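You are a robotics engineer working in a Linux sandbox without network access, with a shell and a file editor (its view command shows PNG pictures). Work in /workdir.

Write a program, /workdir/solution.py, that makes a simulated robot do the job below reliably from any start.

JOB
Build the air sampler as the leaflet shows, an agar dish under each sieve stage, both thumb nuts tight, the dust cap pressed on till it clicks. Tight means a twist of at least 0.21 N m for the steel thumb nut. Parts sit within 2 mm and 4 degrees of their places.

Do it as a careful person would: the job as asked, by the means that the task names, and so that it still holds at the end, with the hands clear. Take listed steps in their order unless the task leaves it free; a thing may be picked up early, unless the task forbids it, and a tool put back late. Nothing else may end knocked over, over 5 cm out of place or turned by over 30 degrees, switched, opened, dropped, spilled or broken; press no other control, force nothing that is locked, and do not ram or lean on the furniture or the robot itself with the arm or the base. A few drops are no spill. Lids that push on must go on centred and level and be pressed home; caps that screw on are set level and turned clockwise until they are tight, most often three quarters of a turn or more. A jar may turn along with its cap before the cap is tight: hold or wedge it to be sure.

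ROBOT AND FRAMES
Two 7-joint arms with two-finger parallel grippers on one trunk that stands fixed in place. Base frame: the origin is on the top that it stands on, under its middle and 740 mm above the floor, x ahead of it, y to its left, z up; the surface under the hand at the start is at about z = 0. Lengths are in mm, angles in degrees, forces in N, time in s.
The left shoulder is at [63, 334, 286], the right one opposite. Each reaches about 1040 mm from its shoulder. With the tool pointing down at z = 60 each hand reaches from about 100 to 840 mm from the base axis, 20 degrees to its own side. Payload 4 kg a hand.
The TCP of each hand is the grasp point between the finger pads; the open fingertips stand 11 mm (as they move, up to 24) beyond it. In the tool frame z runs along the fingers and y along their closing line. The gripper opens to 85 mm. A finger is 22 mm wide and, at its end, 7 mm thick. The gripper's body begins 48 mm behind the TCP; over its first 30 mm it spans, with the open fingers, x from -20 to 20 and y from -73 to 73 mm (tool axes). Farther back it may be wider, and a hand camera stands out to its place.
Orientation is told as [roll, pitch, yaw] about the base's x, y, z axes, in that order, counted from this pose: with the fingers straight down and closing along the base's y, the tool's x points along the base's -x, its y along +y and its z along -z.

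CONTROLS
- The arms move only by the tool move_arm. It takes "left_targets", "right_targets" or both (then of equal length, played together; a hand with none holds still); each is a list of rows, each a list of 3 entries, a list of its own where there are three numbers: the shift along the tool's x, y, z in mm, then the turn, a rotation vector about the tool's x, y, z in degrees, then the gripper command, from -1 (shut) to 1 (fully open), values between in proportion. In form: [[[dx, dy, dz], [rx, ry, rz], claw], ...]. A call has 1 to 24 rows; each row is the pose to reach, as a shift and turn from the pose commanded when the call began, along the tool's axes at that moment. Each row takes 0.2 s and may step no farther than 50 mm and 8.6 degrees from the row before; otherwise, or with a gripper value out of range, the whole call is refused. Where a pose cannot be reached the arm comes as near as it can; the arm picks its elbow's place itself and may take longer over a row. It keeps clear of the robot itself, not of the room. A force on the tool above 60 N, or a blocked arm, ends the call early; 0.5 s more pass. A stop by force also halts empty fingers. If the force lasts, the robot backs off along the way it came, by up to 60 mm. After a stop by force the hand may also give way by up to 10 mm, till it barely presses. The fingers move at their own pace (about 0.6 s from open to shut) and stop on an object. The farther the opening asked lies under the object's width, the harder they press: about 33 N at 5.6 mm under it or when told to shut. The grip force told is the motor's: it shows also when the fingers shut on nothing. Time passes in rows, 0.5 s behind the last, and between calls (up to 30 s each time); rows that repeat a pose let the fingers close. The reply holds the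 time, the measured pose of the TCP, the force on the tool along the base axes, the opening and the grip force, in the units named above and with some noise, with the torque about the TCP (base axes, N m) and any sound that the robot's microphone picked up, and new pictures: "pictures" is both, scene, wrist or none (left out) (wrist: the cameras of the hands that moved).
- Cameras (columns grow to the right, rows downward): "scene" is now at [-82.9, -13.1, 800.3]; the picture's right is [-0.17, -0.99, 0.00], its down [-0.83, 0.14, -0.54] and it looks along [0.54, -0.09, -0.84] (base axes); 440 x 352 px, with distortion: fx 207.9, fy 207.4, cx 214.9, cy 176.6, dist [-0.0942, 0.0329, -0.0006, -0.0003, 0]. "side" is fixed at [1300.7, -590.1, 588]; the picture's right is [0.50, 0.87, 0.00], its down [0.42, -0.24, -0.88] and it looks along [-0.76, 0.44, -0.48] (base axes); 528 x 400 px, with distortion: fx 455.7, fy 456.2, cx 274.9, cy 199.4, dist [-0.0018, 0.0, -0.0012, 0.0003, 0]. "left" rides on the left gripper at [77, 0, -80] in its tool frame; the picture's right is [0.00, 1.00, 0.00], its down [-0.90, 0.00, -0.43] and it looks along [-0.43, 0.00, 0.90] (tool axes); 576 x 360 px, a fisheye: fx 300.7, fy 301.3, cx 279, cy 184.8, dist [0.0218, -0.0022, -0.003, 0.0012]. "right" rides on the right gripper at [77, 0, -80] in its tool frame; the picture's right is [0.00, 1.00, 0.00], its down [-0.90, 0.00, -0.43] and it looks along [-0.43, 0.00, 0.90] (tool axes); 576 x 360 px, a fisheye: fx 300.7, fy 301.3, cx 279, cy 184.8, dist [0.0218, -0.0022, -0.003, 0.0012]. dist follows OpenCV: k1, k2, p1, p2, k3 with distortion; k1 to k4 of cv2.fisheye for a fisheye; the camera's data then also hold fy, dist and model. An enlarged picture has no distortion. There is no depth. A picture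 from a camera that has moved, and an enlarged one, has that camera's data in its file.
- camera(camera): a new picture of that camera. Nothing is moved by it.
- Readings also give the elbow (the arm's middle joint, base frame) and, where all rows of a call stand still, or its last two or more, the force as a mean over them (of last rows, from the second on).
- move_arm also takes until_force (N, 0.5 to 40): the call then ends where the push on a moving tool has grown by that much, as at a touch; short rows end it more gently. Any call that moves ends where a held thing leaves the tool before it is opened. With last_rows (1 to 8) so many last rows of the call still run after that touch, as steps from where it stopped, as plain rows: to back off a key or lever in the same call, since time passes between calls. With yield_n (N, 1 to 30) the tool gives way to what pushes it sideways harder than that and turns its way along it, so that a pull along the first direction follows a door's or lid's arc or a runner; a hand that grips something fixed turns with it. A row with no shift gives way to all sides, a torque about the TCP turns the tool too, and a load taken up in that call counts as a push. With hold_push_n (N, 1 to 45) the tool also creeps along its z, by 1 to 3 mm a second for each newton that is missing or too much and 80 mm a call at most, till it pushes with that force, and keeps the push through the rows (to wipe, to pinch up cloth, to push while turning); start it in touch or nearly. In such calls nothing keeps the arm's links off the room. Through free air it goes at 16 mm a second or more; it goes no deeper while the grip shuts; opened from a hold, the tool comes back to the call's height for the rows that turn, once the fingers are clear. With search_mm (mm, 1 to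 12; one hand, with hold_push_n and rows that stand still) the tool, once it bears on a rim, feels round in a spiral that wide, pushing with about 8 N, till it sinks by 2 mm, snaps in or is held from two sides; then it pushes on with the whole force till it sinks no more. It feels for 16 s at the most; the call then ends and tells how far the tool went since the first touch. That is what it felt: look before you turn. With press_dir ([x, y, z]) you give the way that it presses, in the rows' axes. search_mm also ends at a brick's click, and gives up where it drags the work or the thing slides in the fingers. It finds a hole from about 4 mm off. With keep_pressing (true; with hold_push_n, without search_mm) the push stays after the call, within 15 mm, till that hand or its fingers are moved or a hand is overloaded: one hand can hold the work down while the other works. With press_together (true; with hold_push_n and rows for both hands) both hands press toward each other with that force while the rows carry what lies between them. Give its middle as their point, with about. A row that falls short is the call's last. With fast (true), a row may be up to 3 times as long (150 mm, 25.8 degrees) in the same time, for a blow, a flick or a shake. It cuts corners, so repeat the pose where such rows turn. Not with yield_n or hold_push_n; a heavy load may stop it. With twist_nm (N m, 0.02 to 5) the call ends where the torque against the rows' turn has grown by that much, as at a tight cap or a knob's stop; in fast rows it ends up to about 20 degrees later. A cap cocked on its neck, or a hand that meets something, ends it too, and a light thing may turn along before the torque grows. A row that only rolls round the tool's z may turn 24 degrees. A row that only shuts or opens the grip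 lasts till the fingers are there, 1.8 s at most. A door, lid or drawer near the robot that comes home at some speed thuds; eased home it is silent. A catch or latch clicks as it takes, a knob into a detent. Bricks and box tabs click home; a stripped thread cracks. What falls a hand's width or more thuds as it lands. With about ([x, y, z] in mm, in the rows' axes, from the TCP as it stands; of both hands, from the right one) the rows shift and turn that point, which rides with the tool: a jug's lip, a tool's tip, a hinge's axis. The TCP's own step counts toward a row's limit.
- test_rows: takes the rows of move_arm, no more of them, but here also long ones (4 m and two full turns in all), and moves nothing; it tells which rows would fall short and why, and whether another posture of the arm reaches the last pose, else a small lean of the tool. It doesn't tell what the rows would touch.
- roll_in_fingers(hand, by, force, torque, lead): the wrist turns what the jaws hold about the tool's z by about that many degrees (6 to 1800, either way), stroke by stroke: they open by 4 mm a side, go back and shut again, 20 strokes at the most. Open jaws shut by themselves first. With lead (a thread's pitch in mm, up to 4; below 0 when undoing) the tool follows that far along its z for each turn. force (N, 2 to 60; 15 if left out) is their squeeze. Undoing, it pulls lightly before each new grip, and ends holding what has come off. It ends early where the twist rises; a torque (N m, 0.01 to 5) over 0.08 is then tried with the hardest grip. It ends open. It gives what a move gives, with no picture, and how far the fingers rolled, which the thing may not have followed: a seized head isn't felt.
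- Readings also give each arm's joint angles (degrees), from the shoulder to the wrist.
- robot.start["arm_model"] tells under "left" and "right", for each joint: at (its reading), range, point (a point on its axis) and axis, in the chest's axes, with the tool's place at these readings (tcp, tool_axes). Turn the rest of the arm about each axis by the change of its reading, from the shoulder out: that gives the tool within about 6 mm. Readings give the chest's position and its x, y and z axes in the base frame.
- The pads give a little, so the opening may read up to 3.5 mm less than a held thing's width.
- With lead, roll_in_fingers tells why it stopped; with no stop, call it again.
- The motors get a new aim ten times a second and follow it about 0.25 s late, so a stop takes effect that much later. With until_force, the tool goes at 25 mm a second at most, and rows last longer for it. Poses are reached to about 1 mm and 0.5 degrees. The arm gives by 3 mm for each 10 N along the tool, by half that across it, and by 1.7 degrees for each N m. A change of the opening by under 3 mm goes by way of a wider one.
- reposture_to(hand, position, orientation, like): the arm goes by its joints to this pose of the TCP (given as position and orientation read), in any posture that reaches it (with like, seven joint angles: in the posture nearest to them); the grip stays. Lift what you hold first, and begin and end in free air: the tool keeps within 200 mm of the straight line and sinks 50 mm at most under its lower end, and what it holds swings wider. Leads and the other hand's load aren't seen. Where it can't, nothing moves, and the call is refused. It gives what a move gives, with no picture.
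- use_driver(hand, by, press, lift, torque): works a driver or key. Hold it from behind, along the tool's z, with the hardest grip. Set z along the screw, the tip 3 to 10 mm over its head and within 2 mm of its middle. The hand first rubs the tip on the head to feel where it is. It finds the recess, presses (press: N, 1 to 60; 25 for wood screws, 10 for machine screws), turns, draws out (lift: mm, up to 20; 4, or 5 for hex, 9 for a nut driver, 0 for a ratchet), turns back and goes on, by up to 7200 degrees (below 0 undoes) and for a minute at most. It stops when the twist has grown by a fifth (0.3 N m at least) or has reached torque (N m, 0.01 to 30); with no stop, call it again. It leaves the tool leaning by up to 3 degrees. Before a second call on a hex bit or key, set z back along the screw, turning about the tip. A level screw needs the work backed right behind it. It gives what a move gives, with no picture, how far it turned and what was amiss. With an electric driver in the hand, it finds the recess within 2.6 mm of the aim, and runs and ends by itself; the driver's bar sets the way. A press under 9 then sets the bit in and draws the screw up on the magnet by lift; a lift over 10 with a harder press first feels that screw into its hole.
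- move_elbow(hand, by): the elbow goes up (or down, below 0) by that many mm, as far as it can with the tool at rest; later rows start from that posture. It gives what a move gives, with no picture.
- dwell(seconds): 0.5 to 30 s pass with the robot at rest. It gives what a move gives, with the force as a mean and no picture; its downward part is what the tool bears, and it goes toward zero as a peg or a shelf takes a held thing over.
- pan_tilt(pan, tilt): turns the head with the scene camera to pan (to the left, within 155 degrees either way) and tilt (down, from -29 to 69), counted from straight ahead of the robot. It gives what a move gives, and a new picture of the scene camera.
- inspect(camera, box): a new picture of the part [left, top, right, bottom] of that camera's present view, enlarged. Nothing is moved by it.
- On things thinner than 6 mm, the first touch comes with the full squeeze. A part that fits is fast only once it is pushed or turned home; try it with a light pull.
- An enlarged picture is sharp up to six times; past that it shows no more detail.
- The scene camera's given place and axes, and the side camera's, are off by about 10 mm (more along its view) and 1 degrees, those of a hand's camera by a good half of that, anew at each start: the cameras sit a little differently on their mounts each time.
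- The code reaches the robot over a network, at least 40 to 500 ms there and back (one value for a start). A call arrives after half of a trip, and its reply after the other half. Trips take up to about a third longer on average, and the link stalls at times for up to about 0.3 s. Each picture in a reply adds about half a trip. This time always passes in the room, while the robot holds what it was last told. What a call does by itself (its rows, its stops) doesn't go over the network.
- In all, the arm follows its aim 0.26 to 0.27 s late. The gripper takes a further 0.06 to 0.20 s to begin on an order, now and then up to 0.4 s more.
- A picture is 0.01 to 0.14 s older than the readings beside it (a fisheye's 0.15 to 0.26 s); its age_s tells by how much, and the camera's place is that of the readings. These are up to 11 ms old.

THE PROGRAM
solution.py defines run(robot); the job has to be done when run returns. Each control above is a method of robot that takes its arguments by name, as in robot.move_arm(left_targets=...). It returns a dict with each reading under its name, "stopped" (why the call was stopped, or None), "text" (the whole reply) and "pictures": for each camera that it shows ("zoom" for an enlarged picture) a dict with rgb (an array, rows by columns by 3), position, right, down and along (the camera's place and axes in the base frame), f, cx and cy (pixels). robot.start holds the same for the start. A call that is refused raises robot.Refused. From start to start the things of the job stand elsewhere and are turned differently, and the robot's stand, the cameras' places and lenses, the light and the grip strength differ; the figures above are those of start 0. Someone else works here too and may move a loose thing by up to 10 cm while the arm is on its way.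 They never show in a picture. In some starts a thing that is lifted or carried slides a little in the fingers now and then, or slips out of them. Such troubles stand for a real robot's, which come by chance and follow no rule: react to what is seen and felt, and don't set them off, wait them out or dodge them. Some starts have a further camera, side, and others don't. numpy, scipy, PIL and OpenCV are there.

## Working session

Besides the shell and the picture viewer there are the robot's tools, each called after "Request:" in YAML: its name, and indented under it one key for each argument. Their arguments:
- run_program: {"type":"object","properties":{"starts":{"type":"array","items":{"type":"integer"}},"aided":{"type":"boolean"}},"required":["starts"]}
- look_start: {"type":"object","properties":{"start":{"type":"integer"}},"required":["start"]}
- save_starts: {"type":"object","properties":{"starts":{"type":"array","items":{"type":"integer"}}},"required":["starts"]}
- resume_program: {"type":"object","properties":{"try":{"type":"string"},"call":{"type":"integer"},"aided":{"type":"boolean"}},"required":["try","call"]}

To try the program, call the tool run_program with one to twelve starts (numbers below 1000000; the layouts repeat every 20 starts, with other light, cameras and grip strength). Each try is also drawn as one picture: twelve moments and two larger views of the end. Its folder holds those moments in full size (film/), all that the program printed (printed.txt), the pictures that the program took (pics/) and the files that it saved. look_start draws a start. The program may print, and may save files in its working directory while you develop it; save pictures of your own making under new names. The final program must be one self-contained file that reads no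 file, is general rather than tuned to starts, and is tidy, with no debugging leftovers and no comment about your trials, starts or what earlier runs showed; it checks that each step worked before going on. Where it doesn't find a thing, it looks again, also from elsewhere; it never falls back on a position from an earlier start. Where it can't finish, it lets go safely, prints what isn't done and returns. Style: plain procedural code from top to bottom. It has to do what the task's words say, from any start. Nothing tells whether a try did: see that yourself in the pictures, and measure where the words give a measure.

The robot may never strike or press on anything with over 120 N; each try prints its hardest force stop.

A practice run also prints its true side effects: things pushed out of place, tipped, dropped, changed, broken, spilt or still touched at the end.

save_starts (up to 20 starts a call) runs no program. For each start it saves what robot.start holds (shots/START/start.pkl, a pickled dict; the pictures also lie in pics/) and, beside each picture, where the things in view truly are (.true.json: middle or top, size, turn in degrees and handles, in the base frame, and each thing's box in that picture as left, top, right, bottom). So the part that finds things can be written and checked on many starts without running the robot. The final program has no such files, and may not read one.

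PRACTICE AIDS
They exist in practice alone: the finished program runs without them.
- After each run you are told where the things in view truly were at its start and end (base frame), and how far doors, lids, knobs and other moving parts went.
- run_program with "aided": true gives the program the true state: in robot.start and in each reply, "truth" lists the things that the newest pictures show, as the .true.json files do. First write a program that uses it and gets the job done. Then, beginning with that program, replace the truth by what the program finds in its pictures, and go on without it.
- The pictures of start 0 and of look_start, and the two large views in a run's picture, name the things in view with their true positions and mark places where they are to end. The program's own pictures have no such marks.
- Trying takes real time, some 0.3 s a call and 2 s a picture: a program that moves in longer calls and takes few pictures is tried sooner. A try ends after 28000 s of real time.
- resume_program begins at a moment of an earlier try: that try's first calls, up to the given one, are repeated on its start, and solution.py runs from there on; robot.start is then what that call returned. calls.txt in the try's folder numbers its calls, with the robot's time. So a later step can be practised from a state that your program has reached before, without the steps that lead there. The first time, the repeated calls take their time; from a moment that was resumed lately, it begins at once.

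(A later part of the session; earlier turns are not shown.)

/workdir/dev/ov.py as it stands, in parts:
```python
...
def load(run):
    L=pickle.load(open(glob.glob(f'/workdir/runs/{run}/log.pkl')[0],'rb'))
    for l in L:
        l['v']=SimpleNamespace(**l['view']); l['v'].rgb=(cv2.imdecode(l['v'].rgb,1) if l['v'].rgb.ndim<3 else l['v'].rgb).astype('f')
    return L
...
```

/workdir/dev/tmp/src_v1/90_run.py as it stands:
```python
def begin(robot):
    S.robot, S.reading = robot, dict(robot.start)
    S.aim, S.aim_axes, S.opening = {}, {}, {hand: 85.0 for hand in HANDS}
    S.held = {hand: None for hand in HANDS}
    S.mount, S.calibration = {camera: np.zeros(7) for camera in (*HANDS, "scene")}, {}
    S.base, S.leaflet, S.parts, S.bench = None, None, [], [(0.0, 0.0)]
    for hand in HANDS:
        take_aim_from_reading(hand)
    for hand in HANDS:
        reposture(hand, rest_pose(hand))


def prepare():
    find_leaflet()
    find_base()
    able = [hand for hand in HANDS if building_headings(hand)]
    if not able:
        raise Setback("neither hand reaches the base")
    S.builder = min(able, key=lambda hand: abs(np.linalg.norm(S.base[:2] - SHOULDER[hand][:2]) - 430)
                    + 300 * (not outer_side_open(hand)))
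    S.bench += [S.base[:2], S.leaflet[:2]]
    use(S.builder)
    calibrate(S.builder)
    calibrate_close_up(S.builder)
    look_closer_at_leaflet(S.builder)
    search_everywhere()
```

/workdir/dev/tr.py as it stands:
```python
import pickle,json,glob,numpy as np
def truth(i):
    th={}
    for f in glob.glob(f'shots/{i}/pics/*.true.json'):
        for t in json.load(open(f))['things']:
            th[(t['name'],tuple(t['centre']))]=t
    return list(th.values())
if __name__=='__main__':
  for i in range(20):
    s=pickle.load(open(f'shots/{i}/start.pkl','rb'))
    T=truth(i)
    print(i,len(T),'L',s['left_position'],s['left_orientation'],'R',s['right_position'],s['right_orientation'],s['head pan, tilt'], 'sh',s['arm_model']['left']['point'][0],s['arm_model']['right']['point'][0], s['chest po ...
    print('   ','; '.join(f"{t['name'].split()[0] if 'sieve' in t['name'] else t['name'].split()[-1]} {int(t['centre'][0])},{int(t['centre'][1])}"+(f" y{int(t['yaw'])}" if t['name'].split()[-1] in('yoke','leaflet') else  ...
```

```bash
cd /workdir/dev; cat src/70_build.py src/90_run.py; cat build.sh hooks.py t_5.py t_6.py sh.sh ev.sh
```

```text
# ---------------------------------------------------------------- building

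def building_headings(hand):
    """The headings in which the hand fits down between the tie rods, the easiest first."""
    headings = S.base[3] + np.array([40.0, -40.0, 140.0, -140.0])
    arms = [posture(hand, np.array([np.r_[S.base[:2], z, heading, 0] for z in (50, 150, 250)])) for heading in headings]
    return [headings[i] for i in np.argsort([arm.turned[0] for arm in arms]) if arms[i].good.all()]


def fitted(kind):
    return [part for part in S.parts if part.fitted and part.kind == kind]


def seat_for(kind):
    """Where the next part of this kind belongs, how far above that it first meets something, and the hand's heading."""
    hand, stages = S.builder, fitted("stage")
    below = stages[-1].place if stages else S.base
    heading = building_headings(hand)[0]
    if kind in ("dish", "stage", "cone"):
        centre = below[:2] + np.clip(S.base[:2] - below[:2], -0.5, 0.5)
        return np.r_[centre, SEAT_Z + STAGE_PITCH * len(stages)], 5.0 if kind == "dish" else 13.0, heading
    cone = fitted("cone")[0]
    along = min((S.base[3], S.base[3] + 180), key=lambda turn: posture(hand, np.r_[S.base[:2], 190, turn, 0]).turned)
    if kind == "yoke":
        return np.r_[(cone.place[:2] + S.base[:2]) / 2, COLLAR_Z], 26.0, along
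    if kind == "nut":
        rod = rod_places()[len(fitted("nut"))]
        return np.r_[rod[:2], NUT_Z], 9.0, bearing(rod - SHOULDER[hand]) + 100
    return np.r_[cone.place[:2], cone.place[2] + KINDS["cone"].height - 12], 12.0, heading


def ease_off(hand):
    """Takes the push off what the hand bears on: the arm gives by 0.3 mm for each newton."""
    take_aim_from_reading(hand)
    for _ in range(3):
        push = S.reading[hand + "_contact_force"][2]
        if abs(push) > 3.0:
            follow(hand, [S.aim[hand] + 0.3 * push * UP] * 2)
            take_aim_from_reading(hand)


def line_up(hand, seat, entry, heading):
    """Holds the part just over where it first meets something, and gives the pose that has it on its seat."""
    look_at_load(hand)
    pose = carry_pose(S.held[hand], seat, heading)
    settle(hand, pose + (entry + 2.5) * UP)
    return pose


def lower_onto(hand, seat, pose):
    """Lowers the held part onto its seat, feeling round for it if need be. Tells whether it got there.

    The yoke may bind on the studs while it is held, and slides home once it is let go.
    """
    def seated():
        return held_place(hand)[2] - seat[2] < (8.0 if S.held[hand].part.kind == "yoke" else 1.3)

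    push = np.clip(0.4 * S.reading[hand + "_gripper_force"], 5.0, 9.0)
    feel_along(hand, pose - 6 * UP, push, 1.0)
    if not seated():
        follow(hand, [S.aim[hand]] * 4, hold_push_n=push, search_mm=4.0)
    home = seated()
    ease_off(hand)
    return home


def start_thread(hand, seat, pose):
    """Sets the held nut on its stud and turns it under a light push. Tells whether it then holds against a pull."""
    if not feel_along(hand, pose + 3 * UP, 4.0, 0.7):
        return False
    turned = S.aim[hand] - np.linspace(0, 210, 29)[1:, None] * [0, 0, 0, 1, 0]
    for half in np.split(turned, 2):
        if follow(hand, half, hold_push_n=4.0, twist_nm=0.15)["stopped"]:
            break
    ease_off(hand)
    holds = feel_along(hand, S.aim[hand] + 4 * UP, 4.0, 0.5)
    ease_off(hand)
    return holds


def press_on(hand, seat, pose):
    """Presses the held cap onto the inlet, no harder than the grip bears. Tells whether it went down on it."""
    S.clicked = False
    feel_along(hand, pose - 9 * UP, 17.0, 1.2)
    home = held_place(hand)[2] - seat[2] < 1.5
    ease_off(hand)
    return home


def put_in_place(hand):
    """Fits the held part, lets go of it, and looks whether it sits where it should."""
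    part = S.held[hand].part
    seat, entry, heading = seat_for(part.kind)
    fit_on = {"nut": start_thread, "cap": press_on}.get(part.kind, lower_onto)
    for _ in range(3):
        travel(hand, carry_pose(S.held[hand], seat + (entry + 12) * UP[:3], heading))
        if fit_on(hand, seat, line_up(hand, seat, entry, heading)):
            break
        glide(hand, S.aim[hand] + (seat[2] + entry + 12 - held_place(hand)[2]) * UP, speed=8.0)
    else:
        raise Setback(f"the {part.name} does not go into its place")
    if part.kind == "nut":
        release(hand, held_place(hand)[2])
    else:
        release(hand, seat[2])
        if not locate(hand, part, 4) or np.linalg.norm(part.place[:3] - seat) > 2.5:
            raise Setback(f"the {part.name} is not in its place")
    part.fitted = True


def choose(name):
    """The loose part of this name to take next: a surely seen one near the base that has given no trouble."""
    if name not in [part.name for part in loose_parts()]:
        search_everywhere(name)
    parts = [part for part in loose_parts() if part.name == name]
    if not parts:
        raise Setback(f"no {name} is to be seen")
    return min(parts, key=lambda part: np.linalg.norm(part.place[:2] - S.base[:2]) + 200 * part.failures
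               + 600 * (part.score < KINDS[part.kind].least + 0.08) - 5000 * (part.place[2] > 0))


def fetch_and_fit(name):
    """Takes a part to its place. One that the building hand cannot take upright is first moved to where it can."""
    part = choose(name)
    part.failures += 1
    for _ in range(4):
        hand = pick_up(part)
        if hand == S.builder and S.aim[hand][4] == 0:
            return put_in_place(hand)
        set_aside(hand)
    raise Setback(f"the {name} cannot be taken upright")


def press_top(hand, part, force):
    """Presses on a fitted part with the shut fingers, and notes how high it stands."""
    reach = KINDS[part.kind].height + fingertip(0.0)
    top = np.r_[part.place[:2], part.place[2] + reach, bearing(part.place[:3] - SHOULDER[hand]), 0.0]
    travel(hand, top + 20 * UP)
    set_fingers(hand, 0.0)
    if not feel_along(hand, top - 18 * UP, force, 1.2):
        raise Setback(f"the {part.name} is not where it was fitted")
    ease_off(hand)
    part.place[2] = measured(hand)[0][2] - reach
    glide(hand, S.aim[hand] + 25 * UP, speed=10.0)


def screw_home(index):
    """Rolls a nut between the fingers till the twist rises, and feels whether it has run down onto the yoke."""
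    hand, nut = S.builder, fitted("nut")[index]
    pose = grasp_poses(nut, [bearing(nut.place[:3] - SHOULDER[hand])], 0)[0]
    travel(hand, pose + 25 * UP, KINDS["nut"].width + 14)
    settle(hand, pose + 15 * UP, 0.8)
    if feel_along(hand, pose, 7.0, 3.0):
        raise Setback("the fingers met something on the way to the nut")
    for _ in range(5):
        reply = note(S.robot.roll_in_fingers(hand=hand, by=1800, torque=NUT_TORQUE, lead=THREAD_PITCH))
        tight = "torque asked for" in (reply["stopped"] or "")
        if reply["stopped"]:
            break
    take_aim_from_reading(hand)
    glide(hand, S.aim[hand] + 32 * UP, reply[hand + "_gripper_width"], 12.0)
    press_top(hand, nut, 3.0)
    if not tight or nut.place[2] > NUT_Z + 1.5:
        raise Setback("the nut is not tight on the yoke")


def press_home():
    """Presses harder on the cap if it has not clicked yet."""
    if not S.clicked:
        press_top(S.builder, fitted("cap")[0], 35.0)
    if not S.clicked:
        raise Setback("the cap has not clicked")


# ---------------------------------------------------------------- recovering

def withdraw(hand):
    """Frees the hand from whatever its fingers stand round or on."""
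    take_aim_from_reading(hand)
    if clearance(hand, S.aim[hand][None], 85.0, obstacles(hand))[0] < 15:
        if S.held[hand] is None:
            set_fingers(hand, max(S.opening[hand], S.reading[hand + "_gripper_width"] + 10))
        glide(hand, backed_off(S.aim[hand], 45), speed=10.0)


def recover():
    """After a setback: frees the hands, puts down what they hold, and finds what has fallen."""
    for hand in HANDS:
        withdraw(hand)
        if S.held[hand] is not None:
            set_aside(hand)
    if S.stray is not None:
        part, S.stray = S.stray, None
        hand = min(S.calibration, key=lambda hand: np.linalg.norm(S.aim[hand][:3] - part.place[:3]))
        use(hand)
        search_near(hand, part.place)


def persist(step, *arguments, attempts=8):
    """Carries out a step, starting afresh after each setback."""
    for attempt in range(attempts):
        try:
            if attempt:
                recover()
            return step(*arguments)
        except (Setback, S.robot.Refused) as setback:
            print(setback)
    raise Setback("giving up")


# ---------------------------------------------------------------- the job

def begin(robot):
    S.robot, S.reading = robot, dict(robot.start)
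    S.lens = robot.start["pictures"]
    S.aim, S.aim_axes, S.rests, S.opening = {}, {}, {}, {hand: 85.0 for hand in HANDS}
    S.held, S.stray, S.clicked = {hand: None for hand in HANDS}, None, False
    S.mount, S.calibration = {camera: np.zeros(7) for camera in (*HANDS, "scene")}, {}
    S.base, S.leaflet, S.parts, S.bench = None, None, [], [(0.0, 0.0)]
    for hand in HANDS:
        take_aim_from_reading(hand)


def raise_arms():
    for hand in HANDS:
        reposture(hand, rest_pose(hand))


def choose_builder():
    able = [hand for hand in HANDS if building_headings(hand)]
    if not able:
        raise Setback("neither hand reaches the base")
    S.builder = min(able, key=lambda hand: abs(np.linalg.norm(S.base[:2] - SHOULDER[hand][:2]) - 430)
                    + 300 * (not outer_side_open(hand)))
    S.bench += [S.base[:2], S.leaflet[:2]]


def prepare():
    """Finds the leaflet, the base and the parts, and calibrates the building hand's camera."""
    for step in (raise_arms, find_leaflet, find_base, choose_builder):
        persist(step, attempts=2)
    for step in (use, calibrate, calibrate_close_up, look_closer_at_leaflet):
        persist(step, S.builder, attempts=3)
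    search_everywhere()


def clear_hands():
    recover()
    for hand in HANDS:
        park(hand)


def run(robot):
    begin(robot)
    work = [(f"fit the {name}", fetch_and_fit, name) for name in STEPS[:-1]]
    work += [(f"tighten nut {index + 1}", screw_home, index) for index in (0, 1, 0)]
    work += [("fit the cap", fetch_and_fit, "cap"), ("press the cap till it clicks", press_home)]
    try:
        prepare()
        while work:
            persist(*work[0][1:])
            work.pop(0)
    except Setback:
        print("Not done:", ", ".join(step[0] for step in work))
    try:
        persist(clear_hands, attempts=3)
    except Setback:
        print("Not done: park the hands")
#!/bin/bash
cd /workdir; cat dev/src/*.py > dev/sol.py; cat dev/sol.py ${1:+dev/hooks.py dev/$1} > solution.py; python3 -m py_compile solution.py && wc -l dev/sol.py; python3 -m pyflakes dev/sol.py 2>/dev/null


# ---- development hooks
import pickle,time,traceback,functools,os
np.set_printoptions(suppress=True,linewidth=220,precision=2)
LOG=[]; CALLS=[]; cv2.setNumThreads(1)
class Spy:
    def __init__(s,r): s.r=r; s.start=r.start; s.Refused=r.Refused; s.n=0; s.truth=[]; s.drop_in=None
    def __getattr__(s,k):
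        f=getattr(s.r,k)
        def g(**a):
            cut=False
            if k=='move_arm' and s.drop_in is not None:
                key=[x for x in a if 'targets' in x][0]; rows=a[key]
                if s.drop_in<len(rows):
                    rows=(rows+[rows[-1]]*5)[:min(24,s.drop_in+5)]; a[key]=[[r[0],r[1],min(1,r[2]+.45) if i>=s.drop_in else r[2]] for i,r in enumerate(rows)]; cut=True; s.drop_in=None
                else: s.drop_in-=len(rows)
            o=f(**a); s.n+=1
            if cut: o['stopped']='EMULATED: the held thing left the tool'
            CALLS.append((s.n,k,a,{x:y for x,y in o.items() if x not in('pictures','text','truth')}))
            if o.get('truth'): s.truth=o['truth']; watch(s)
            if k in('roll_in_fingers','move_elbow','dwell') or o.get('stopped') or any(x in a for x in('until_force','hold_push_n','twist_nm')) or o.get('heard'):
                h=a.get('hand') or ('left' if 'left_targets' in a else 'right')
                extra={x:y for x,y in o.items() if not x.startswith(('left','right','chest','head','stopped')) and x not in('pictures','text','truth','time_s','stopped')}
                print(f"   #{s.n} t{o.get('time_s')} {k}",{x:y for x,y in a.items() if 'targets' not in x},'stop:',(o.get('stopped') or '')[:75],'p',o.get(h+'_position'),'F',o.get(h+'_contact_force'),'T',o.get(h+'_torque'),'w',o.get(h+'_gripper_width'),extra or '')
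            return o
        return g
SEEN={}
def watch(s):
    if not hasattr(S,'held'): return
    for t in s.truth:
        c=np.array(t['centre']); L=SEEN.setdefault(t['name'],[]); many=5 if 'dish' in t['name'] else 2 if 'nut' in t['name'] else 1
        if any(np.linalg.norm(c-a)<2.5 and abs(t.get('tilt',0)-b)<4 for a,b in L): continue
        if any(S.held[h] is not None and np.linalg.norm(measured(h)[0]-c)<60 for h in HANDS): continue
        near_base=S.base is not None and np.linalg.norm(c[:2]-S.base[:2])<70 and t.get('tilt',0)<3
        mine=any(np.linalg.norm(p.place[:2]-c[:2])<6 for p in S.parts) and t.get('tilt',0)<3
        rest=abs(c[2]-t["size"][2]/2)<1.6 or t.get("tilt",0)>5
        if len(L)>=many and not mine and rest: print(f'   #{s.n} TRUTH NEW',t['name'],t['centre'],'tilt',t.get('tilt'))
        L.append((c,t.get('tilt',0)))
def true_near(kind,p):
    T=[t for t in S.robot.truth if kind in t['name']]
    if not T: return None
    t=min(T,key=lambda t:np.linalg.norm(np.array(t['centre'])-p[:3])); return np.r_[np.array(t['centre'])-[0,0,KINDS[kind].height/2]-p[:3],wrap(2*(t['yaw']-p[3]))/2 if kind=='yoke' else 0]
def hook(name,after):
    f=globals()[name]
    @functools.wraps(f)
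    def g(*a,**k):
        o=f(*a,**k); after(o,*a,**k); return o
    globals()[name]=g
def say(*a): print(f"#{S.robot.n} t{S.reading['time_s']:.0f}",*a)
def _zoom(o,hand,target,radius):
    o.n=S.robot.n; LAST[0]=o
    LOG.append(dict(n=o.n,view={k:(cv2.imencode('.png',v.astype('u1'))[1] if k=='rgb' else v) for k,v in vars(o).items()},target=np.array(target),radius=radius,mount=S.mount[hand].copy(),base=None if S.base is None else S.base.copy(),why=traceback.extract_stack()[-3].name,truth=S.robot.truth))
LAST=[None]
hook('zoom',_zoom)
hook('find_leaflet',lambda o:say('leaflet',S.leaflet[[0,1,3]]))
hook('look_closer_at_leaflet',lambda o,h:say('leaflet',S.leaflet[[0,1,3]]))
hook('find_base',lambda o:say('base',S.base[:4]))
hook('calibrate',lambda o,h:say('calib',h,len(S.calibration[h]),S.mount[h],S.base[:4]))
hook('calibrate_close_up',lambda o,h:say('calib2',h,len(S.calibration[h]),S.mount[h],S.base[:4]))
hook('take_stock',lambda o,h,c,r:say('stock',h,c[:2].round(),r,len(S.parts),'missing',missing() if r>130 else ''))
hook('approach',lambda o,p:say('APPROACH',p.name,o.hand,o.pose.round(),'open',round(o.opening),'skew',o.skew,'merit',round(o.merit,1)))
def _loc(o,h,p,r):
    LOG[-1].update(kind=p.kind,place=p.place.copy(),ok=o); say('locate',p.name,o,p.place[:4],'sup',round(support(LAST[0],p.kind,p.place),2),'true-',true_near(p.kind,p.place))
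hook('locate',_loc)
def _load(o,h):
    hd=S.held[h]; pl=held_place(h); LOG[-1].update(kind=hd.part.kind,place=pl); say('load',hd.origin,'up',np.degrees(hd.axes[:2,2]),'sup',round(support(LAST[0],hd.part.kind,pl),2),'true-',true_near(hd.part.kind,pl))
hook('look_at_load',_load)
hook('pick_up',lambda o,p:say('picked',S.held[o].origin,'w',S.reading[o+'_gripper_width'],'f',S.reading[o+'_gripper_force']))
hook('settle',lambda o,h,p,*a:say('settle err',np.r_[(measured_pose(h)-p)[:3],wrap((measured_pose(h)-p)[3:])]))
hook('start_thread',lambda o,h,seat,*a:say('thread',o,'off',(held_place(h)[:3]-seat)))
hook('press_on',lambda o,h,seat,*a:say('pressed',o,S.clicked,'off',(held_place(h)[:3]-seat)))
hook('press_top',lambda o,h,p,f:say('top',p.name,p.place[:3],'clicked',S.clicked))
hook('fetch_and_fit',lambda o,n:checkpoint(n))
hook('prepare',lambda o:checkpoint('prepared'))
_recover=recover
def recover():
    if S.base is not None: checkpoint('RECOVER')
    _recover()
hook('lower_onto',lambda o,h,seat,*a:say('lowered',o,'off',(held_place(h)[:3]-seat),'seat',seat))
def checkpoint(tag):
    d={k:v for k,v in vars(S).items() if k!='robot'}
    d['calibration']={h:[] for h in d['calibration']}
    pickle.dump((d,S.robot.n),open(f'cp_{S.robot.n}.pkl','wb')); say('CHECKPOINT',tag)
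def restore(robot,run,n):
    d,k=pickle.load(open(f'/workdir/runs/{run}/cp_{n}.pkl','rb')); vars(S).update(d); S.robot=Spy(robot); S.robot.n=k; note(robot.start)
def dump():
    import resource
    pickle.dump(LOG,open('log.pkl','wb')); pickle.dump(CALLS,open('calls.pkl','wb')); print('cpu',round(time.process_time()),'rss',resource.getrusage(resource.RUSAGE_SELF).ru_maxrss//1024,' '*2000)
_run=run
def run(robot):
    try: _run(Spy(robot))
    except Exception: traceback.print_exc(file=__import__('sys').stdout)
    say('END'); dump()
rng=np.random.default_rng()
def fitted(kind): return [p for p in S.parts if p.fitted and p.kind==kind and p.name!='junk']
_put=put_in_place
def put_in_place(hand):
    part=S.held[hand].part; part.drops=getattr(part,'drops',0)
    if getattr(part,'odd',False):
        part.odd=False; set_aside(hand); raise Setback('odd one set aside')
    if DROPS[0] and rng.random()<(0.9,0.6,0.0)[part.drops]:
        part.drops+=1; seat,entry,heading=seat_for(part.kind)
        path=plan_route(hand,carry_pose(S.held[hand],seat+(entry+12)*UP[:3],heading),KINDS[part.kind].width)
        if path is not None:
            k=int(rng.integers(len(path)//4,len(path)+1)); S.robot.drop_in=k; S.drops=part.drops
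            say('DROP',part.name,'row',k,'of',len(path),'at',path[min(k,len(path)-1)][:3].round(),'seat',seat.round())
    _put(hand)
_locate=locate
def locate(hand,part,reach):
    if getattr(part,'odd',False): close_up(hand,part.kind,part.place); return True
    return _locate(hand,part,reach)
_stock=take_stock
def stray_truth(part):
    T=[t for t in S.robot.truth if part.name in t['name'] and not any(p.name==part.name and np.linalg.norm(p.place[:3]+[0,0,KINDS[p.kind].height/2]-t['centre'])<9 for p in S.parts)]
    return min(T,key=lambda t:np.linalg.norm(np.array(t['centre'][:2])-part.place[:2]),default=None)
_rec=recover
def recover():
    S.robot.drop_in=None
    part=S.stray
    if part is None: return _rec()
    hand=S.builder; withdraw(hand); S.robot.dwell(seconds=1.0)
    go_and_view(hand,np.r_[part.place[:2],0],(260,320,380)); zoom(hand,np.r_[part.place[:2],0],150); t=stray_truth(part)
    if t is None:
        go_and_view(hand,np.r_[part.place[:2],0],(560,700)); zoom(hand,np.r_[part.place[:2],0],400); t=stray_truth(part)
    S.stray=None
    if t is None: say('LANDED',part.name,'nowhere'); raise Skip()
    c=np.array(t['centre']); h=KINDS[part.kind].height; rel=(c-S.base[:3])@rotation([0,0,S.base[3]])
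    say('LANDED',part.name,'at',c,'rel',rel.round(),'tilt',t['tilt'],'z',t['foot_top_z'],'guess off',(c-part.place[:3])[:2].round())
    LOG[-1].update(stray=part.name,t=t,guess=part.place.copy(),parts=pickle.loads(pickle.dumps(S.parts)))
    plain=t['tilt']<3 and abs(c[2]-h/2)<1.6
    if plain:
        before=list(S.parts); take_stock(hand,c,150)
        for p in S.parts:
            if not any(p is q for q in before): p.drops=S.drops
        return
    checkpoint('odd')
    out=bearing(c-SHOULDER[hand])
    for turn in (-70,60):
        if go_and_view(hand,c,(220,270,330),lambda poses,spans:np.abs(wrap(poses[:,3]-out-turn))+1.0*np.abs(poses[:,4])+0.2*spans):
            zoom(hand,c,70); LOG[-1].update(stray=part.name,t=t,guess=part.place.copy(),parts=pickle.loads(pickle.dumps(S.parts)))
    part.place=place_at(*c[:2],max(c[2]-h/2,0.01),t['yaw']); S.parts.append(part); part.odds=getattr(part,'odds',0)+1
    if t['tilt']<35 and part.odds<3: part.odd=True; return
    junk(part)
def junk(part):
    part.name='junk'; part.fitted=True; part.place[2]+=8
    if np.linalg.norm(part.place[:2]-S.base[:2])<30: raise Stop()
    raise Skip()
class Skip(Exception): pass
class Stop(Exception): pass
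DROPS=[True]
_fingers=set_fingers
def set_fingers(hand,opening):
    r=_fingers(hand,opening)
    if not DROPS[0] and 0<opening<r[hand+'_gripper_width']-4:
        a=r[hand+'_gripper_force']; r=_fingers(hand,opening); b=r[hand+'_gripper_force']; r=_fingers(hand,0.); say('GRIP',a,b,r[hand+'_gripper_force'],r[hand+'_gripper_width'])
    return r
def search_everywhere(name=None,_s=search_everywhere):
    if name is None: _s()
def run(robot):
    try:
        begin(Spy(robot)); f=_fingers('right',0.); f=_fingers('right',0.)['right_gripper_force']; _fingers('right',85.); say('shut force',f); DROPS[0]=f>19.8
        prepare()
        if DROPS[0]:
            for name in STEPS:
                if S.reading['time_s']>1500: break
                try: persist(fetch_and_fit,name,attempts=7)
                except Skip: pass
                except Setback:
                    odd=[p for p in loose_parts() if getattr(p,'odd',False)]
                    try:
                        if odd: junk(odd[0])
                    except Skip: pass
        else:
            for name in('cone','cap'): persist(fetch_and_fit,name)
            persist(press_home,attempts=2)
            for name in('yoke','nut'): persist(fetch_and_fit,name)
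            persist(screw_home,0,attempts=2); persist(screw_home,0,attempts=1)
    except Exception: traceback.print_exc(limit=-2,file=__import__('sys').stdout)
    say('END'); dump()
#!/bin/bash
# compact log
grep -v -E "settle err|stock .* 125|move_elbow|'until_force': 7.0} stop:  p" /workdir/runs/$1/printed.txt | sed -E 's/ +/ /g; s/\[ /[/g; s/ \]/]/g; s/stop: stopped in row [0-9]+ \((left|right) hand\): the force on the tool changed[^[]*p \[/STOP [/; s/move_arm //; s/until_force/uf/' | cut -c1-${2:-150}
#!/bin/bash
# only the unusual events of runs
for d in "$@"; do echo "== $(basename $d)"; grep -v -E "TRUTH NEW.*[0-9][0-9]\.0\] tilt [01]$|settle err|stock |move_elbow|APPROACH|picked|CHECKPOINT|calib|leaflet \[|base \[|locate [a-z]+ True|lowered True|load \[|^ +#[0-9]+ t[0-9.]+ (move_arm \{'(until_force|hold_push_n': 4)|roll_in)|thread True|pressed True True|top nut" $d/printed.txt | sed -E 's/ +/ /g; s/\[ /[/g; s/ \]/]/g' | cut -c1-${W:-170} | uniq -c | sed -E 's/^ +1 //' | head -${N:-14}; done
```

```bash
cd /workdir; cat dev/tmp/cp.py; cat dev/tmp/q3.py; cat dev/ov.py; cat > dev/tmp/calls.py <<'E'
import pickle,sys,numpy as np
np.set_printoptions(suppress=True,linewidth=220,precision=1)
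C=pickle.load(open(f'/workdir/runs/{sys.argv[1]}/calls.pkl','rb'))
a,b=int(sys.argv[2]),int(sys.argv[3])
for n,k,arg,o in C:
    if a<=n<=b and k!='inspect':
        h=arg.get('hand') or ('left' if 'left_targets' in arg else 'right')
        rows=arg.get(h+'_targets')
        print(n,k[:5],h[0],(len(rows),np.array(rows[-1][0]),np.array(rows[-1][1]),round(rows[-1][2],2)) if rows else '',{x[:6]:y for x,y in arg.items() if 'targets' not in x and x!='hand'} or '',(o['stopped'] or '')[:30],o[h+'_position'],o[h+'_orientation'],'F',o[h+'_contact_force'],o[h+'_gripper_width'],*( [o[h+'_joint angles']] if len(sys.argv)>4 else []))
E
python3 dev/tmp/calls.py 017_start22 134 175 j | sed -E 's/array//g; s/ +/ /g' | cut -c1-250
```

```text
import sys; sys.path.insert(0,'/workdir/dev')
from ov import *
def cp(run,n):
    d,k=pickle.load(open(f'/workdir/runs/{run}/cp_{n}.pkl','rb')); vars(S).update(d)
from cp import *
L=load('017_start28'); cp('017_start28',23)
ims=[]
for l in L[:8]:
    v=l['v']; c=l['target'] if l['why']=='find_base' else S.base; half=300 if l['why']=='find_base' else 35
    P=[refine(v,"base",p,(3,3,8,1,1,1),(5.,2.5,1.5,1.)) for p in likely_places(v,'base',c,half,3)]
    print(l['why'],l['target'][:2].round(),[(p[:4].round().tolist(),round(float(support(v,'base',p)),2)) for p in P])
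    ims.append(draw(v,[('base',P[0])] if P else [],340))
sheet(ims,4)
import sys,os,pickle,time,glob; os.chdir('/workdir'); sys.path[:0]=['/workdir/dev']
from sol import *
import sol
np.set_printoptions(suppress=True,linewidth=200,precision=2)
S.mount={c:np.zeros(7) for c in('left','right','scene')}
def load(run):
    L=pickle.load(open(glob.glob(f'/workdir/runs/{run}/log.pkl')[0],'rb'))
    for l in L:
        l['v']=SimpleNamespace(**l['view']); l['v'].rgb=(cv2.imdecode(l['v'].rgb,1) if l['v'].rgb.ndim<3 else l['v'].rgb).astype('f')
    return L
def draw(v,items,size=576,tag=''):
    k=size/v.rgb.shape[1]; im=cv2.resize(v.rgb[:,:,::-1].astype('u1'),None,fx=k,fy=k,interpolation=cv2.INTER_CUBIC if k>1 else cv2.INTER_AREA)
    for kind,place in items:
        px=outline_in(v,kind,place).pixels
        for p in px[::2]: cv2.circle(im,tuple(int(a) for a in ((p+.5)*k-.5)*16),12,(255,0,255),-1,cv2.LINE_AA,4)
    cv2.putText(im,tag,(3,14),0,0.5,(0,0,255),1); return im
def sheet(ims,cols):
    h=max(i.shape[0] for i in ims); w=max(i.shape[1] for i in ims); M=np.zeros((h*-(-len(ims)//cols),w*cols,3),'u1')
    for k,im in enumerate(ims): M[k//cols*h:k//cols*h+im.shape[0],k%cols*w:k%cols*w+im.shape[1]]=im
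    if os.path.exists('/workdir/dev/a.png'): os.remove('/workdir/dev/a.png')
    cv2.imwrite('/workdir/dev/a.png',M)
def old_views(run='004_start0'):
    V={}
    for l in pickle.load(open(f'/workdir/runs/{run}/log.pkl','rb')):
        k=l.get('pic')
        if k is None: continue
        u,_,w=np.linalg.svd(np.array([k['right'],k['down'],k['along']]).T)
        V[l['tag']]=SimpleNamespace(camera='right',rgb=np.asarray(k['rgb']).astype('f'),f=k['f'],position=np.array(k['position']),axes=u@w,middle=np.array([k['cx'],k['cy']]),tool=l['pose'],opening=85.)
    return V
if os.path.exists('/workdir/dev/a.png'): os.remove('/workdir/dev/a.png')
from tr import truth
def centre_on(v,z):
    d=v.axes@np.r_[(np.array(v.rgb.shape[1::-1])/2-v.middle)/v.f,1]; return v.position+d*(z-v.position[2])/d[2]
134 move_ r (14, ([0.1, 0.1, 0. ]), ([ 0. , -0.1, -0. ]), -1.0) [616.1, -185.9, 214.0] [-0.2, -0.1, -65.4] F [0.4, -0.4, 0.2] 27.3 [-2.0, 45.0, -35.9, 64.1, 25.2, 78.3, 84.0]
135 move_ r (14, ([ 0.1, -0.1, -0. ]), ([-0., 0., -0.]), -1.0) [615.2, -185.7, 214.6] [-0.2, -0.2, -65.4] F [-0.6, 0.0, -0.5] 27.3 [-2.0, 44.9, -35.8, 64.3, 25.1, 78.2, 83.9]
136 move_ r (14, ([0. , 0. , 8.6]), ([-0., 0., -0.]), -1.0) {'until_': 4.0} stopped in row 8 (right hand): [615.3, -185.8, 210.6] [0.0, 0.1, -65.4] F [-1.3, -0.6, 0.0] 27.3 [-2.3, 45.0, -35.9, 64.9, 25.0, 77.4, 83.9]
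137 move_ r (14, ([0., 0., 0.]), ([ -0.2, 0. , 105. ]), -1.0) {'hold_p': 4.0, 'twist_': 0.15} [614.3, -185.3, 210.2] [-0.1, 0.0, -170.3] F [-4.4, -2.0, 2.2] 27.3 [9.2, 40.7, -10.6, 65.9, 7.1, 74.0, -9.5]
138 move_ r (14, ([0., 0., 0.]), ([ -0.2, -0. , 105. ]), -1.0) {'hold_p': 4.0, 'twist_': 0.15} [615.1, -184.7, 209.6] [0.0, -0.1, 84.7] F [-2.8, 0.0, 1.7] 27.0 [22.0, 40.4, 14.9, 66.4, -10.1, 74.3, -103.0]
139 move_ r (10, ([-0., 0., -4.]), ([ 0., -0., 0.]), -1.0) {'until_': 4.0} [615.1, -184.7, 209.6] [0.0, -0.1, 84.6] F [-1.9, 1.5, -1.0] 27.0 [21.9, 40.4, 14.9, 66.4, -10.1, 74.3, -103.0]
140 move_ r (4, ([ -0. , -0. , -13.9]), ([-0., 0., -0.]), -1.0) stopped in row 4 (right hand): [618.3, -188.2, 229.2] [-0.3, 0.1, 84.5] F [0.5, -0.1, 0.5] 0.0 [21.7, 39.8, 15.3, 63.8, -9.8, 77.3, -103.3]
141 dwell r {'second': 1.0} [617.6, -187.7, 228.1] [-0.2, 0.2, 84.5] F [-1.4, -0.9, 1.0] 0.0 [21.8, 39.9, 15.3, 64.0, -9.8, 77.2, -103.3]
142 move_ r (10, ([-53.1, -5.2, 74.7]), ([-2.4, 24.9, 9.3]), 1.0) [626.7, -135.3, 153.3] [0.1, 24.8, 74.9] F [-0.3, -0.6, 0.6] 85.2 [34.6, 62.3, 23.7, 38.2, -0.9, 96.7, -125.4]
144 move_ r (17, ([ 116.3, -2.9, -123.3]), ([ 9.8, -23.6, -44.3]), 1.0) [626.7, -134.3, 266.3] [-0.4, 24.9, 74.9] F [1.2, -1.3, 0.3] 85.2 [31.4, 62.1, 24.5, 16.5, -0.3, 117.1, -122.0]
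145 move_ r (17, ([ 69.2, -5.2, -21.2]), ([ 12.7, -22.8, -59. ]), 1.0) [625.2, -135.3, 281.2] [-0.8, 24.3, 75.2] F [0.4, 0.1, 0.4] 85.2 [30.1, 60.8, 15.3, 15.8, 7.6, 117.9, -122.7]
146 move_ r (11, ([ 44.7, 12.7, -14.6]), ([ 13.2, -12. , -42.6]), 1.0) [624.3, -136.3, 284.1] [-0.9, 24.2, 75.2] F [0.4, 0.2, -0.5] 85.2 [31.2, 60.3, 22.7, 16.8, 1.3, 117.5, -121.4]
147 move_ r (10, ([60.5, -5.4, -6.3]), ([ 5.4, -23.9, -29.2]), 1.0) [623.5, -137.6, 287.0] [-0.8, 24.2, 75.2] F [-0.3, -0.4, -0.3] 85.2 [31.1, 60.1, 22.7, 16.7, 1.4, 117.8, -121.2]
148 move_ r (24, ([78.1, 97.9, 3.4]), ([ 36.6, -7.5, -149.3]), 1.0) [621.2, -138.4, 292.8] [-0.7, 23.7, 75.3] F [-0.1, 0.0, 0.0] 85.2 [31.0, 59.3, 22.6, 17.2, 1.3, 117.9, -121.0]
149 move_ r (6, ([70.9, 78.4, 4.4]), ([ 0.8, -3.5, -26.2]), 1.0) [527.5, -185.2, 316.7] [8.6, 18.5, 103.3] F [0.3, -0.2, 0.9] 85.2 [35.7, 34.5, 17.8, 61.0, 7.2, 96.7, -97.9]
150 move_ r (22, ([ 64.5, -250.5, 170.2]), ([ 26.8, -2.1, -85.3]), 1.0) [774.9, -255.6, 143.0] [-0.1, 7.9, -170.0] F [0.5, 0.0, 0.2] 85.2 [3.5, 60.6, -7.2, 37.8, 5.9, 74.0, 2.2]
152 move_ r (4, ([-0.6, 0.8, 81.4]), ([-0., 0., -0.]), 0.04) [785.0, -255.8, 62.2] [-0.1, 8.2, -170.0] F [0.6, 0.3, 0.2] 43.9 [3.5, 66.1, -6.7, 40.6, 6.0, 65.3, 2.1]
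154 move_ r (4, ([-0.4, -0.2, 16.1]), ([-0. , -0.1, 0. ]), 0.04) [787.3, -254.5, 46.2] [-0.1, 8.3, -170.0] F [0.2, 1.1, 0.1] 43.9 [3.6, 67.5, -6.6, 40.5, 6.0, 64.0, 2.1]
155 move_ r (8, ([-0.3, 0.1, 18. ]), ([-0. , -0.1, 0. ]), 0.04) {'until_': 7.0} [789.7, -254.2, 27.3] [-0.1, 8.2, -170.0] F [-0.8, -0.9, 0.2] 43.9 [3.6, 69.2, -6.5, 40.2, 6.0, 62.7, 2.1]
156 move_ r (3, ([0., 0., 0.]), ([0., 0., 0.]), -0.51) [789.7, -254.2, 27.7] [0.0, 8.2, -170.0] F [0.5, 0.5, 0.0] 27.6 [3.6, 69.2, -6.5, 40.2, 6.1, 62.6, 2.1]
157 move_ r (3, ([0., 0., 0.]), ([0., 0., 0.]), -0.51) [789.7, -254.2, 27.7] [0.0, 8.2, -170.0] F [-0.9, 0.6, -0.1] 27.6 [3.6, 69.2, -6.5, 40.2, 6.1, 62.6, 2.1]
158 move_ r (3, ([0., 0., 0.]), ([0., 0., 0.]), -1.0) [789.7, -254.2, 27.8] [0.0, 8.2, -170.0] F [-0.6, 0.7, 0.7] 27.6 [3.6, 69.2, -6.5, 40.2, 6.1, 62.6, 2.1]
159 move_ r (5, ([ 4.2, 0. , -29.7]), ([0., 0., 0.]), -1.0) [789.4, -254.3, 56.7] [0.0, 8.2, -170.0] F [-0.2, 0.3, -0.8] 27.6 [3.7, 67.2, -6.5, 39.0, 5.9, 65.7, 2.2]
160 move_ r (24, ([-349.6, -244.6, -35.2]), ([ 3.8, 0.2, -26.6]), -1.0) [401.6, -74.7, 42.8] [-0.2, 8.2, -143.1] F [0.2, 0.7, 0.3] 27.6 [33.8, 35.2, -3.5, 118.3, 5.7, 18.5, -4.9]
161 move_ r (1, ([0., 0., 0.]), ([0., 0., 0.]), -1.0) [401.8, -74.6, 43.1] [-0.2, 8.2, -143.1] F [-0.8, -0.6, 0.5] 27.6 [33.8, 35.2, -3.5, 118.2, 5.7, 18.5, -4.9]
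162 move_ r (13, ([-3.5, -0.1, 23.6]), ([-0., 0., 0.]), -1.0) {'until_': 3.0} stopped in row 10 (right hand) [401.9, -73.9, 27.5] [-0.2, 8.2, -143.1] F [0.1, -0.3, -0.3] 27.4 [34.3, 37.4, -3.1, 118.6, 5.9, 16.0, -5.2]
163 move_ r (3, ([0., 0., 0.]), ([-0.2, 0. , -0. ]), -0.03) [400.7, -74.0, 27.1] [-0.2, 8.2, -143.1] F [0.3, 0.7, -0.1] 41.5 [34.4, 37.3, -3.0, 118.7, 5.9, 15.9, -5.3]
164 move_ r (5, ([ 5.4, 0. , -37.6]), ([0., 0., 0.]), -0.03) [400.7, -73.4, 65.3] [-0.2, 8.2, -143.1] F [0.1, 0.4, -0.2] 41.5 [33.6, 32.2, -4.1, 117.4, 5.3, 22.3, -4.9]
165 move_ r (8, ([ 10.3, 0.3, -75.8]), ([ 0.1, -8.2, -3.1]), 1.0) [400.3, -74.0, 142.4] [0.4, 0.1, -140.3] F [-0.4, -0.2, -0.7] 85.1 [32.8, 27.2, -6.0, 104.6, 4.3, 48.3, -1.3]
167 move_ r (4, ([-0.1, -1.3, 81.2]), ([ 0.1, -0. , -0.1]), 0.04) [398.6, -74.1, 60.2] [0.1, -0.2, -139.8] F [-0.9, 0.0, -0.3] 43.7 [33.4, 36.0, -5.2, 109.2, 5.5, 35.3, -2.0]
169 move_ r (4, ([-0.1, 0.3, 15.8]), ([0. , 0. , 0.1]), 0.04) [399.1, -73.6, 44.5] [0.1, -0.2, -139.8] F [-0.3, 0.6, 0.2] 43.7 [33.6, 37.9, -4.9, 109.6, 5.8, 32.9, -2.2]
170 move_ r (7, ([ 0.1, 0.1, 17.9]), ([0., 0., 0.]), 0.04) {'until_': 7.0} [399.2, -74.0, 27.6] [0.1, -0.1, -140.3] F [-0.3, -0.3, 0.4] 43.7 [33.9, 39.9, -4.4, 110.3, 6.0, 30.1, -2.7]
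171 move_ r (3, ([0., 0., 0.]), ([0., 0., 0.]), -0.51) [399.4, -73.9, 27.9] [0.1, -0.1, -140.3] F [1.1, -0.1, 0.6] 27.0 [33.9, 39.9, -4.4, 110.3, 6.0, 30.1, -2.8]
172 move_ r (3, ([0., 0., 0.]), ([0., 0., 0.]), -0.51) [399.3, -73.9, 27.9] [0.1, -0.1, -140.3] F [0.2, 0.3, 0.4] 27.0 [33.9, 39.9, -4.4, 110.3, 6.0, 30.1, -2.8]
173 move_ r (3, ([0., 0., 0.]), ([0., 0., 0.]), -1.0) [399.3, -74.0, 27.9] [0.1, -0.1, -140.3] F [0.3, -0.5, 0.2] 27.0 [33.9, 39.9, -4.4, 110.3, 6.0, 30.1, -2.8]
174 move_ r (5, ([ 0., 0., -30.]), ([0., 0., 0.]), -1.0) [399.7, -73.7, 57.4] [0.1, -0.1, -140.3] F [0.5, 0.8, -1.1] 27.0 [33.4, 36.3, -5.1, 109.3, 5.5, 34.7, -2.4]
175 move_ r (18, ([ 93.1, 223.3, -167.4]), ([ 0. , 0. , -74.8]), -1.0) [614.2, -185.2, 225.4] [0.1, 0.1, -65.5] F [0.1, 1.3, 0.2] 27.0 [4.2, 41.3, -21.3, 63.9, 14.2, 77.1, 90.8]
```

```bash
cd /workdir; python3 dev/tmp/calls.py 017_start22 176 222 | sed -E 's/array//g; s/ +/ /g' | cut -c1-200; python3 - <<'E'
import pickle,numpy as np
C=pickle.load(open('/workdir/runs/017_start22/calls.pkl','rb'))
for n,k,a,o in C:
    if n in (144,145): print(n,o['stopped'],{x:y for x,y in o.items() if not x.startswith(('left','right','chest','head'))})
E
sed -n 140,146p runs/017_start22/calls.txt | cut -c1-300
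```

```text
177 move_ r (3, ([-0.8, 0.7, 9.7]), ([ 0., -0., -0.]), -1.0) [614.1, -185.1, 224.8] [0.2, 0.1, -65.4] F [-5.8, -0.8, 14.3] 26.8
178 move_ r (19, ([ 188. , -150.7, 180.7]), ([ 0.1, -0.2, 77.7]), -1.0) [399.8, -79.4, 33.8] [0.1, 0.0, -142.9] F [-0.2, 0.7, -0.3] 26.8
179 move_ r (6, ([ 1.4, -2.8, -10.1]), ([ 0.1, -0. , 0.2]), -1.0) [399.9, -75.7, 43.9] [0.1, 0.0, -143.4] F [-0.3, 0.5, -0.4] 26.8
180 move_ r (14, ([-0.4, 0. , 24. ]), ([ 0. , 0. , -0.1]), -1.0) {'until_': 3.0} stopped in row 12 (right hand) [399.5, -74.6, 26.8] [0.2, 0.0, -143.4] F [0.0, 0.1, 0.4] 26.8
181 move_ r (3, ([0., 0., 0.]), ([0.2, 0. , 0. ]), -0.04) [400.5, -75.6, 27.0] [-0.1, -0.4, -142.9] F [0.2, 0.3, -1.1] 40.5
182 move_ r (5, ([ 0., 0., -38.]), ([0., 0., 0.]), -0.04) [400.2, -74.5, 65.4] [-0.1, -0.4, -143.0] F [-0.1, 0.0, 1.0] 40.5
183 move_ r (7, ([ 0.8, -0.7, -76.8]), ([-0.1, 0.2, -3.2]), 1.0) [400.6, -74.5, 141.8] [0.0, 0.0, -140.2] F [-0.1, 0.6, 0.4] 84.9
185 move_ r (4, ([-0.2, -0.7, 81. ]), ([ 0. , 0. , -0.1]), 0.04) [398.6, -74.5, 59.9] [0.0, 0.0, -140.2] F [0.5, 0.5, -0.3] 45.1
187 move_ r (4, ([-0.1, 0.1, 15.8]), ([ 0., 0., -0.]), 0.04) [399.1, -74.2, 44.5] [0.0, 0.0, -139.7] F [0.8, 0.0, -0.8] 45.1
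188 move_ r (7, ([ 0.1, -0. , 17.9]), ([0. , 0. , 0.1]), 0.04) {'until_': 7.0} [399.7, -73.1, 27.5] [0.0, 0.0, -139.7] F [-0.5, 0.0, -0.4] 45.1
189 move_ r (3, ([0., 0., 0.]), ([0., 0., 0.]), -0.51) [399.7, -73.1, 27.5] [0.0, 0.1, -139.7] F [0.1, -0.5, -0.2] 27.5
190 move_ r (3, ([0., 0., 0.]), ([0., 0., 0.]), -0.51) [399.7, -73.1, 27.5] [0.0, 0.1, -139.7] F [0.0, -0.4, 0.1] 27.5
191 move_ r (3, ([0., 0., 0.]), ([0., 0., 0.]), -1.0) [399.7, -73.1, 27.5] [0.0, 0.1, -139.7] F [-0.5, 0.4, -0.6] 27.5
192 move_ r (5, ([ 0., 0., -30.]), ([0., 0., 0.]), -1.0) [398.7, -73.6, 58.0] [0.0, 0.1, -139.7] F [-0.6, -0.7, -0.5] 27.5
193 move_ r (18, ([ 93.4, 222.6, -166.9]), ([ 0. , -0. , -74.6]), -1.0) [615.0, -183.7, 225.1] [0.0, 0.1, -65.1] F [-0.4, 0.8, 3.2] 27.5
195 move_ r (3, ([-0. , 0.4, 9.7]), ([-0., -0., 0.]), -1.0) [615.0, -184.0, 222.2] [0.3, 0.1, -65.0] F [-1.8, 0.3, 11.8] 26.7
196 move_ r (22, ([ 188.9, -149. , 178.3]), ([ 0.2, -0.3, 78.1]), -1.0) [401.6, -74.7, 36.7] [0.1, -0.2, -143.2] F [1.1, -0.3, -0.4] 26.7
197 move_ r (6, ([-0.9, -0.1, -6.8]), ([ 0.1, 0.2, -0.1]), -1.0) [399.5, -74.9, 43.4] [-0.4, 0.0, -143.2] F [0.0, -0.5, -1.0] 26.7
198 move_ r (13, ([ 0.5, 0.6, 23.9]), ([-0.2, -0. , -0. ]), -1.0) {'until_': 3.0} stopped in row 13 (right hand) [400.7, -74.4, 24.5] [0.0, -0.2, -143.2] F [0.6, 1.0, 1.1] 26.7
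199 move_ r (3, ([0., 0., 0.]), ([-0., 0., -0.]), -0.04) [399.9, -74.5, 24.6] [0.0, -0.2, -143.2] F [0.0, 0.2, -0.9] 41.0
200 move_ r (5, ([ -0.1, 0. , -38. ]), ([0., 0., 0.]), -0.04) [399.4, -74.7, 61.7] [0.0, -0.2, -143.2] F [0.2, 1.0, 0.0] 41.0
201 move_ r (7, ([ -0.4, -0.3, -79.8]), ([-0. , 0.2, -3.2]), 1.0) [398.2, -74.2, 141.7] [0.1, 0.1, -140.3] F [-0.8, 0.3, -0.1] 85.1
203 move_ r (4, ([ 0.7, -0.1, 80.9]), ([ 0. , -0. , -0.1]), 0.04) [398.7, -74.1, 60.9] [0.1, 0.0, -140.0] F [-0.2, -0.2, -0.2] 44.0
205 move_ r (4, ([-0.5, 0.2, 16. ]), ([ 0., -0., 0.]), 0.04) [398.7, -74.3, 44.6] [0.1, 0.1, -140.0] F [-0.2, 0.4, 0.0] 44.0
206 move_ r (7, ([ 0.1, 0.1, 17.9]), ([ 0., -0., -0.]), 0.04) {'until_': 7.0} [399.7, -74.6, 26.1] [0.1, 0.0, -140.0] F [-0.3, -0.4, -1.1] 44.0
207 move_ r (3, ([0., 0., 0.]), ([0., 0., 0.]), -0.51) [399.8, -74.5, 26.3] [0.1, 0.1, -140.0] F [1.3, 0.4, -0.2] 27.1
208 move_ r (3, ([0., 0., 0.]), ([0., 0., 0.]), -0.51) [399.8, -74.5, 26.3] [0.1, 0.1, -140.0] F [0.0, -0.9, -0.2] 27.1
209 move_ r (3, ([0., 0., 0.]), ([0., 0., 0.]), -1.0) [399.8, -74.5, 26.3] [0.1, 0.1, -140.0] F [-0.2, 0.1, 0.3] 27.1
210 move_ r (5, ([ 0., 0., -30.]), ([0., 0., 0.]), -1.0) [399.4, -75.4, 56.3] [0.1, 0.1, -140.0] F [0.7, 0.0, 0.2] 27.1
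211 move_ r (19, ([ 94.1, 222.2, -165.9]), ([ 0. , -0. , -74.7]), -1.0) [616.0, -185.4, 224.9] [0.3, 0.5, -65.4] F [-0.1, 0.5, 4.9] 26.9
213 move_ r (4, ([ 6.5, -1.5, 6.5]), ([ 0.1, -13.2, -0. ]), -1.0) [612.6, -178.6, 223.9] [0.7, -13.2, -65.3] F [1.7, -0.1, 10.9] 26.9
214 move_ r (21, ([ 221.3, -145.3, 129.3]), ([18.3, -0.4, 75.8]), -1.0) [400.4, -69.8, 40.8] [-0.3, -13.8, -143.3] F [-0.5, -0.5, -1.0] 26.9
144 None {'stopped': None, 'time_s': 416.1}
145 None {'stopped': None, 'time_s': 418.3}
140 407.8 s move_arm
141 409.6 s dwell
142 412.7 s move_arm
143 413.1 s inspect
144 416.1 s move_arm
145 418.3 s move_arm
146 419.6 s move_arm
```

```bash
cd /workdir; grep -B1 -A1 -h -E "slipped out" runs/01[2-5]_*/printed.txt | sed -E 's/ +/ /g' | cut -c1-260 | head -40; echo; grep -h -E "GRIP|shut force" runs/017_*/printed.txt | cut -c1-80 | head -30
```

```text
 File "solution.py", line 351, in check_hold
 raise Lost(f"the {held.part.name} has slipped out of the fingers")
<run_path>.Lost: the nut has slipped out of the fingers
cpu 89 
--
 #266 t704.8 move_arm {'until_force': 7.0} stop: p [694.7, -193.1, 57.4] F [0.4, 0.4, -0.8] T [0.01, 0.0, -0.01] w 31.6 
the cone has slipped out of the fingers
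#268 t709 CHECKPOINT RECOVER
--
 #356 t938.7 move_arm {} stop: stopped in row 8 (right hand): the held thing left the tool; the commanded p [572.4, -311.2, 56.5] F [-0.1, -0.2, -0.4] T [-0.05, -0.01, -0.02] w 20.6 
the nut has slipped out of the fingers
#356 t939 CHECKPOINT RECOVER
--
 #64 t172.3 move_arm {} stop: stopped in row 8 (right hand): the held thing left the tool; the commanded p [438.8, -348.5, 57.0] F [0.5, 0.3, -0.2] T [0.01, -0.01, 0.01] w 47.6 
the blue has slipped out of the fingers
#64 t172 CHECKPOINT RECOVER
--
 #187 t455.5 move_arm {} stop: stopped in row 5 (right hand): the held thing left the tool; the commanded p [306.4, -146.3, 54.7] F [0.7, 0.0, -0.4] T [-0.01, -0.01, 0.01] w 47.3 
the yellow has slipped out of the fingers
#187 t456 CHECKPOINT RECOVER
--
 #237 t675.9 move_arm {} stop: stopped in row 18 (left hand): the held thing left the tool; the commanded p [185.4, -50.6, 160.6] F [-0.3, 0.6, -0.9] T [-0.01, -0.02, 0.01] w 28.0 
the dish has slipped out of the fingers
#237 t676 CHECKPOINT RECOVER

#3 t5 shut force 17.9
#51 t175 GRIP 13.6 12.9 22.8 15.8
#71 t231 GRIP 18.1 17.9 23.0 23.5
#93 t285 GRIP 18.4 18.2 18.2 34.0
#109 t325 GRIP 18.0 17.9 18.0 34.5
#127 t370 GRIP 13.8 13.9 22.3 27.3
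#158 t448 GRIP 13.4 13.8 22.3 27.6
#173 t484 GRIP 13.5 13.9 22.0 27.0
#191 t527 GRIP 13.3 13.5 22.6 27.5
#209 t571 GRIP 13.5 13.2 21.8 27.1
#3 t5 shut force 18.0
#51 t156 GRIP 13.1 13.1 22.7 15.6
#69 t196 GRIP 15.9 16.3 22.3 24.1
#88 t240 GRIP 13.5 13.2 22.4 34.1
#102 t268 GRIP 13.8 13.5 22.6 34.3
#120 t312 GRIP 13.5 13.6 22.2 27.5
#136 t345 GRIP 13.2 13.9 22.1 27.2
#3 t5 shut force 25.8
#3 t5 shut force 26.4
#3 t5 shut force 23.9
#3 t6 shut force 33.2
#3 t5 shut force 33.2
#3 t5 shut force 25.5
#3 t5 shut force 33.8
#3 t5 shut force 26.6
```

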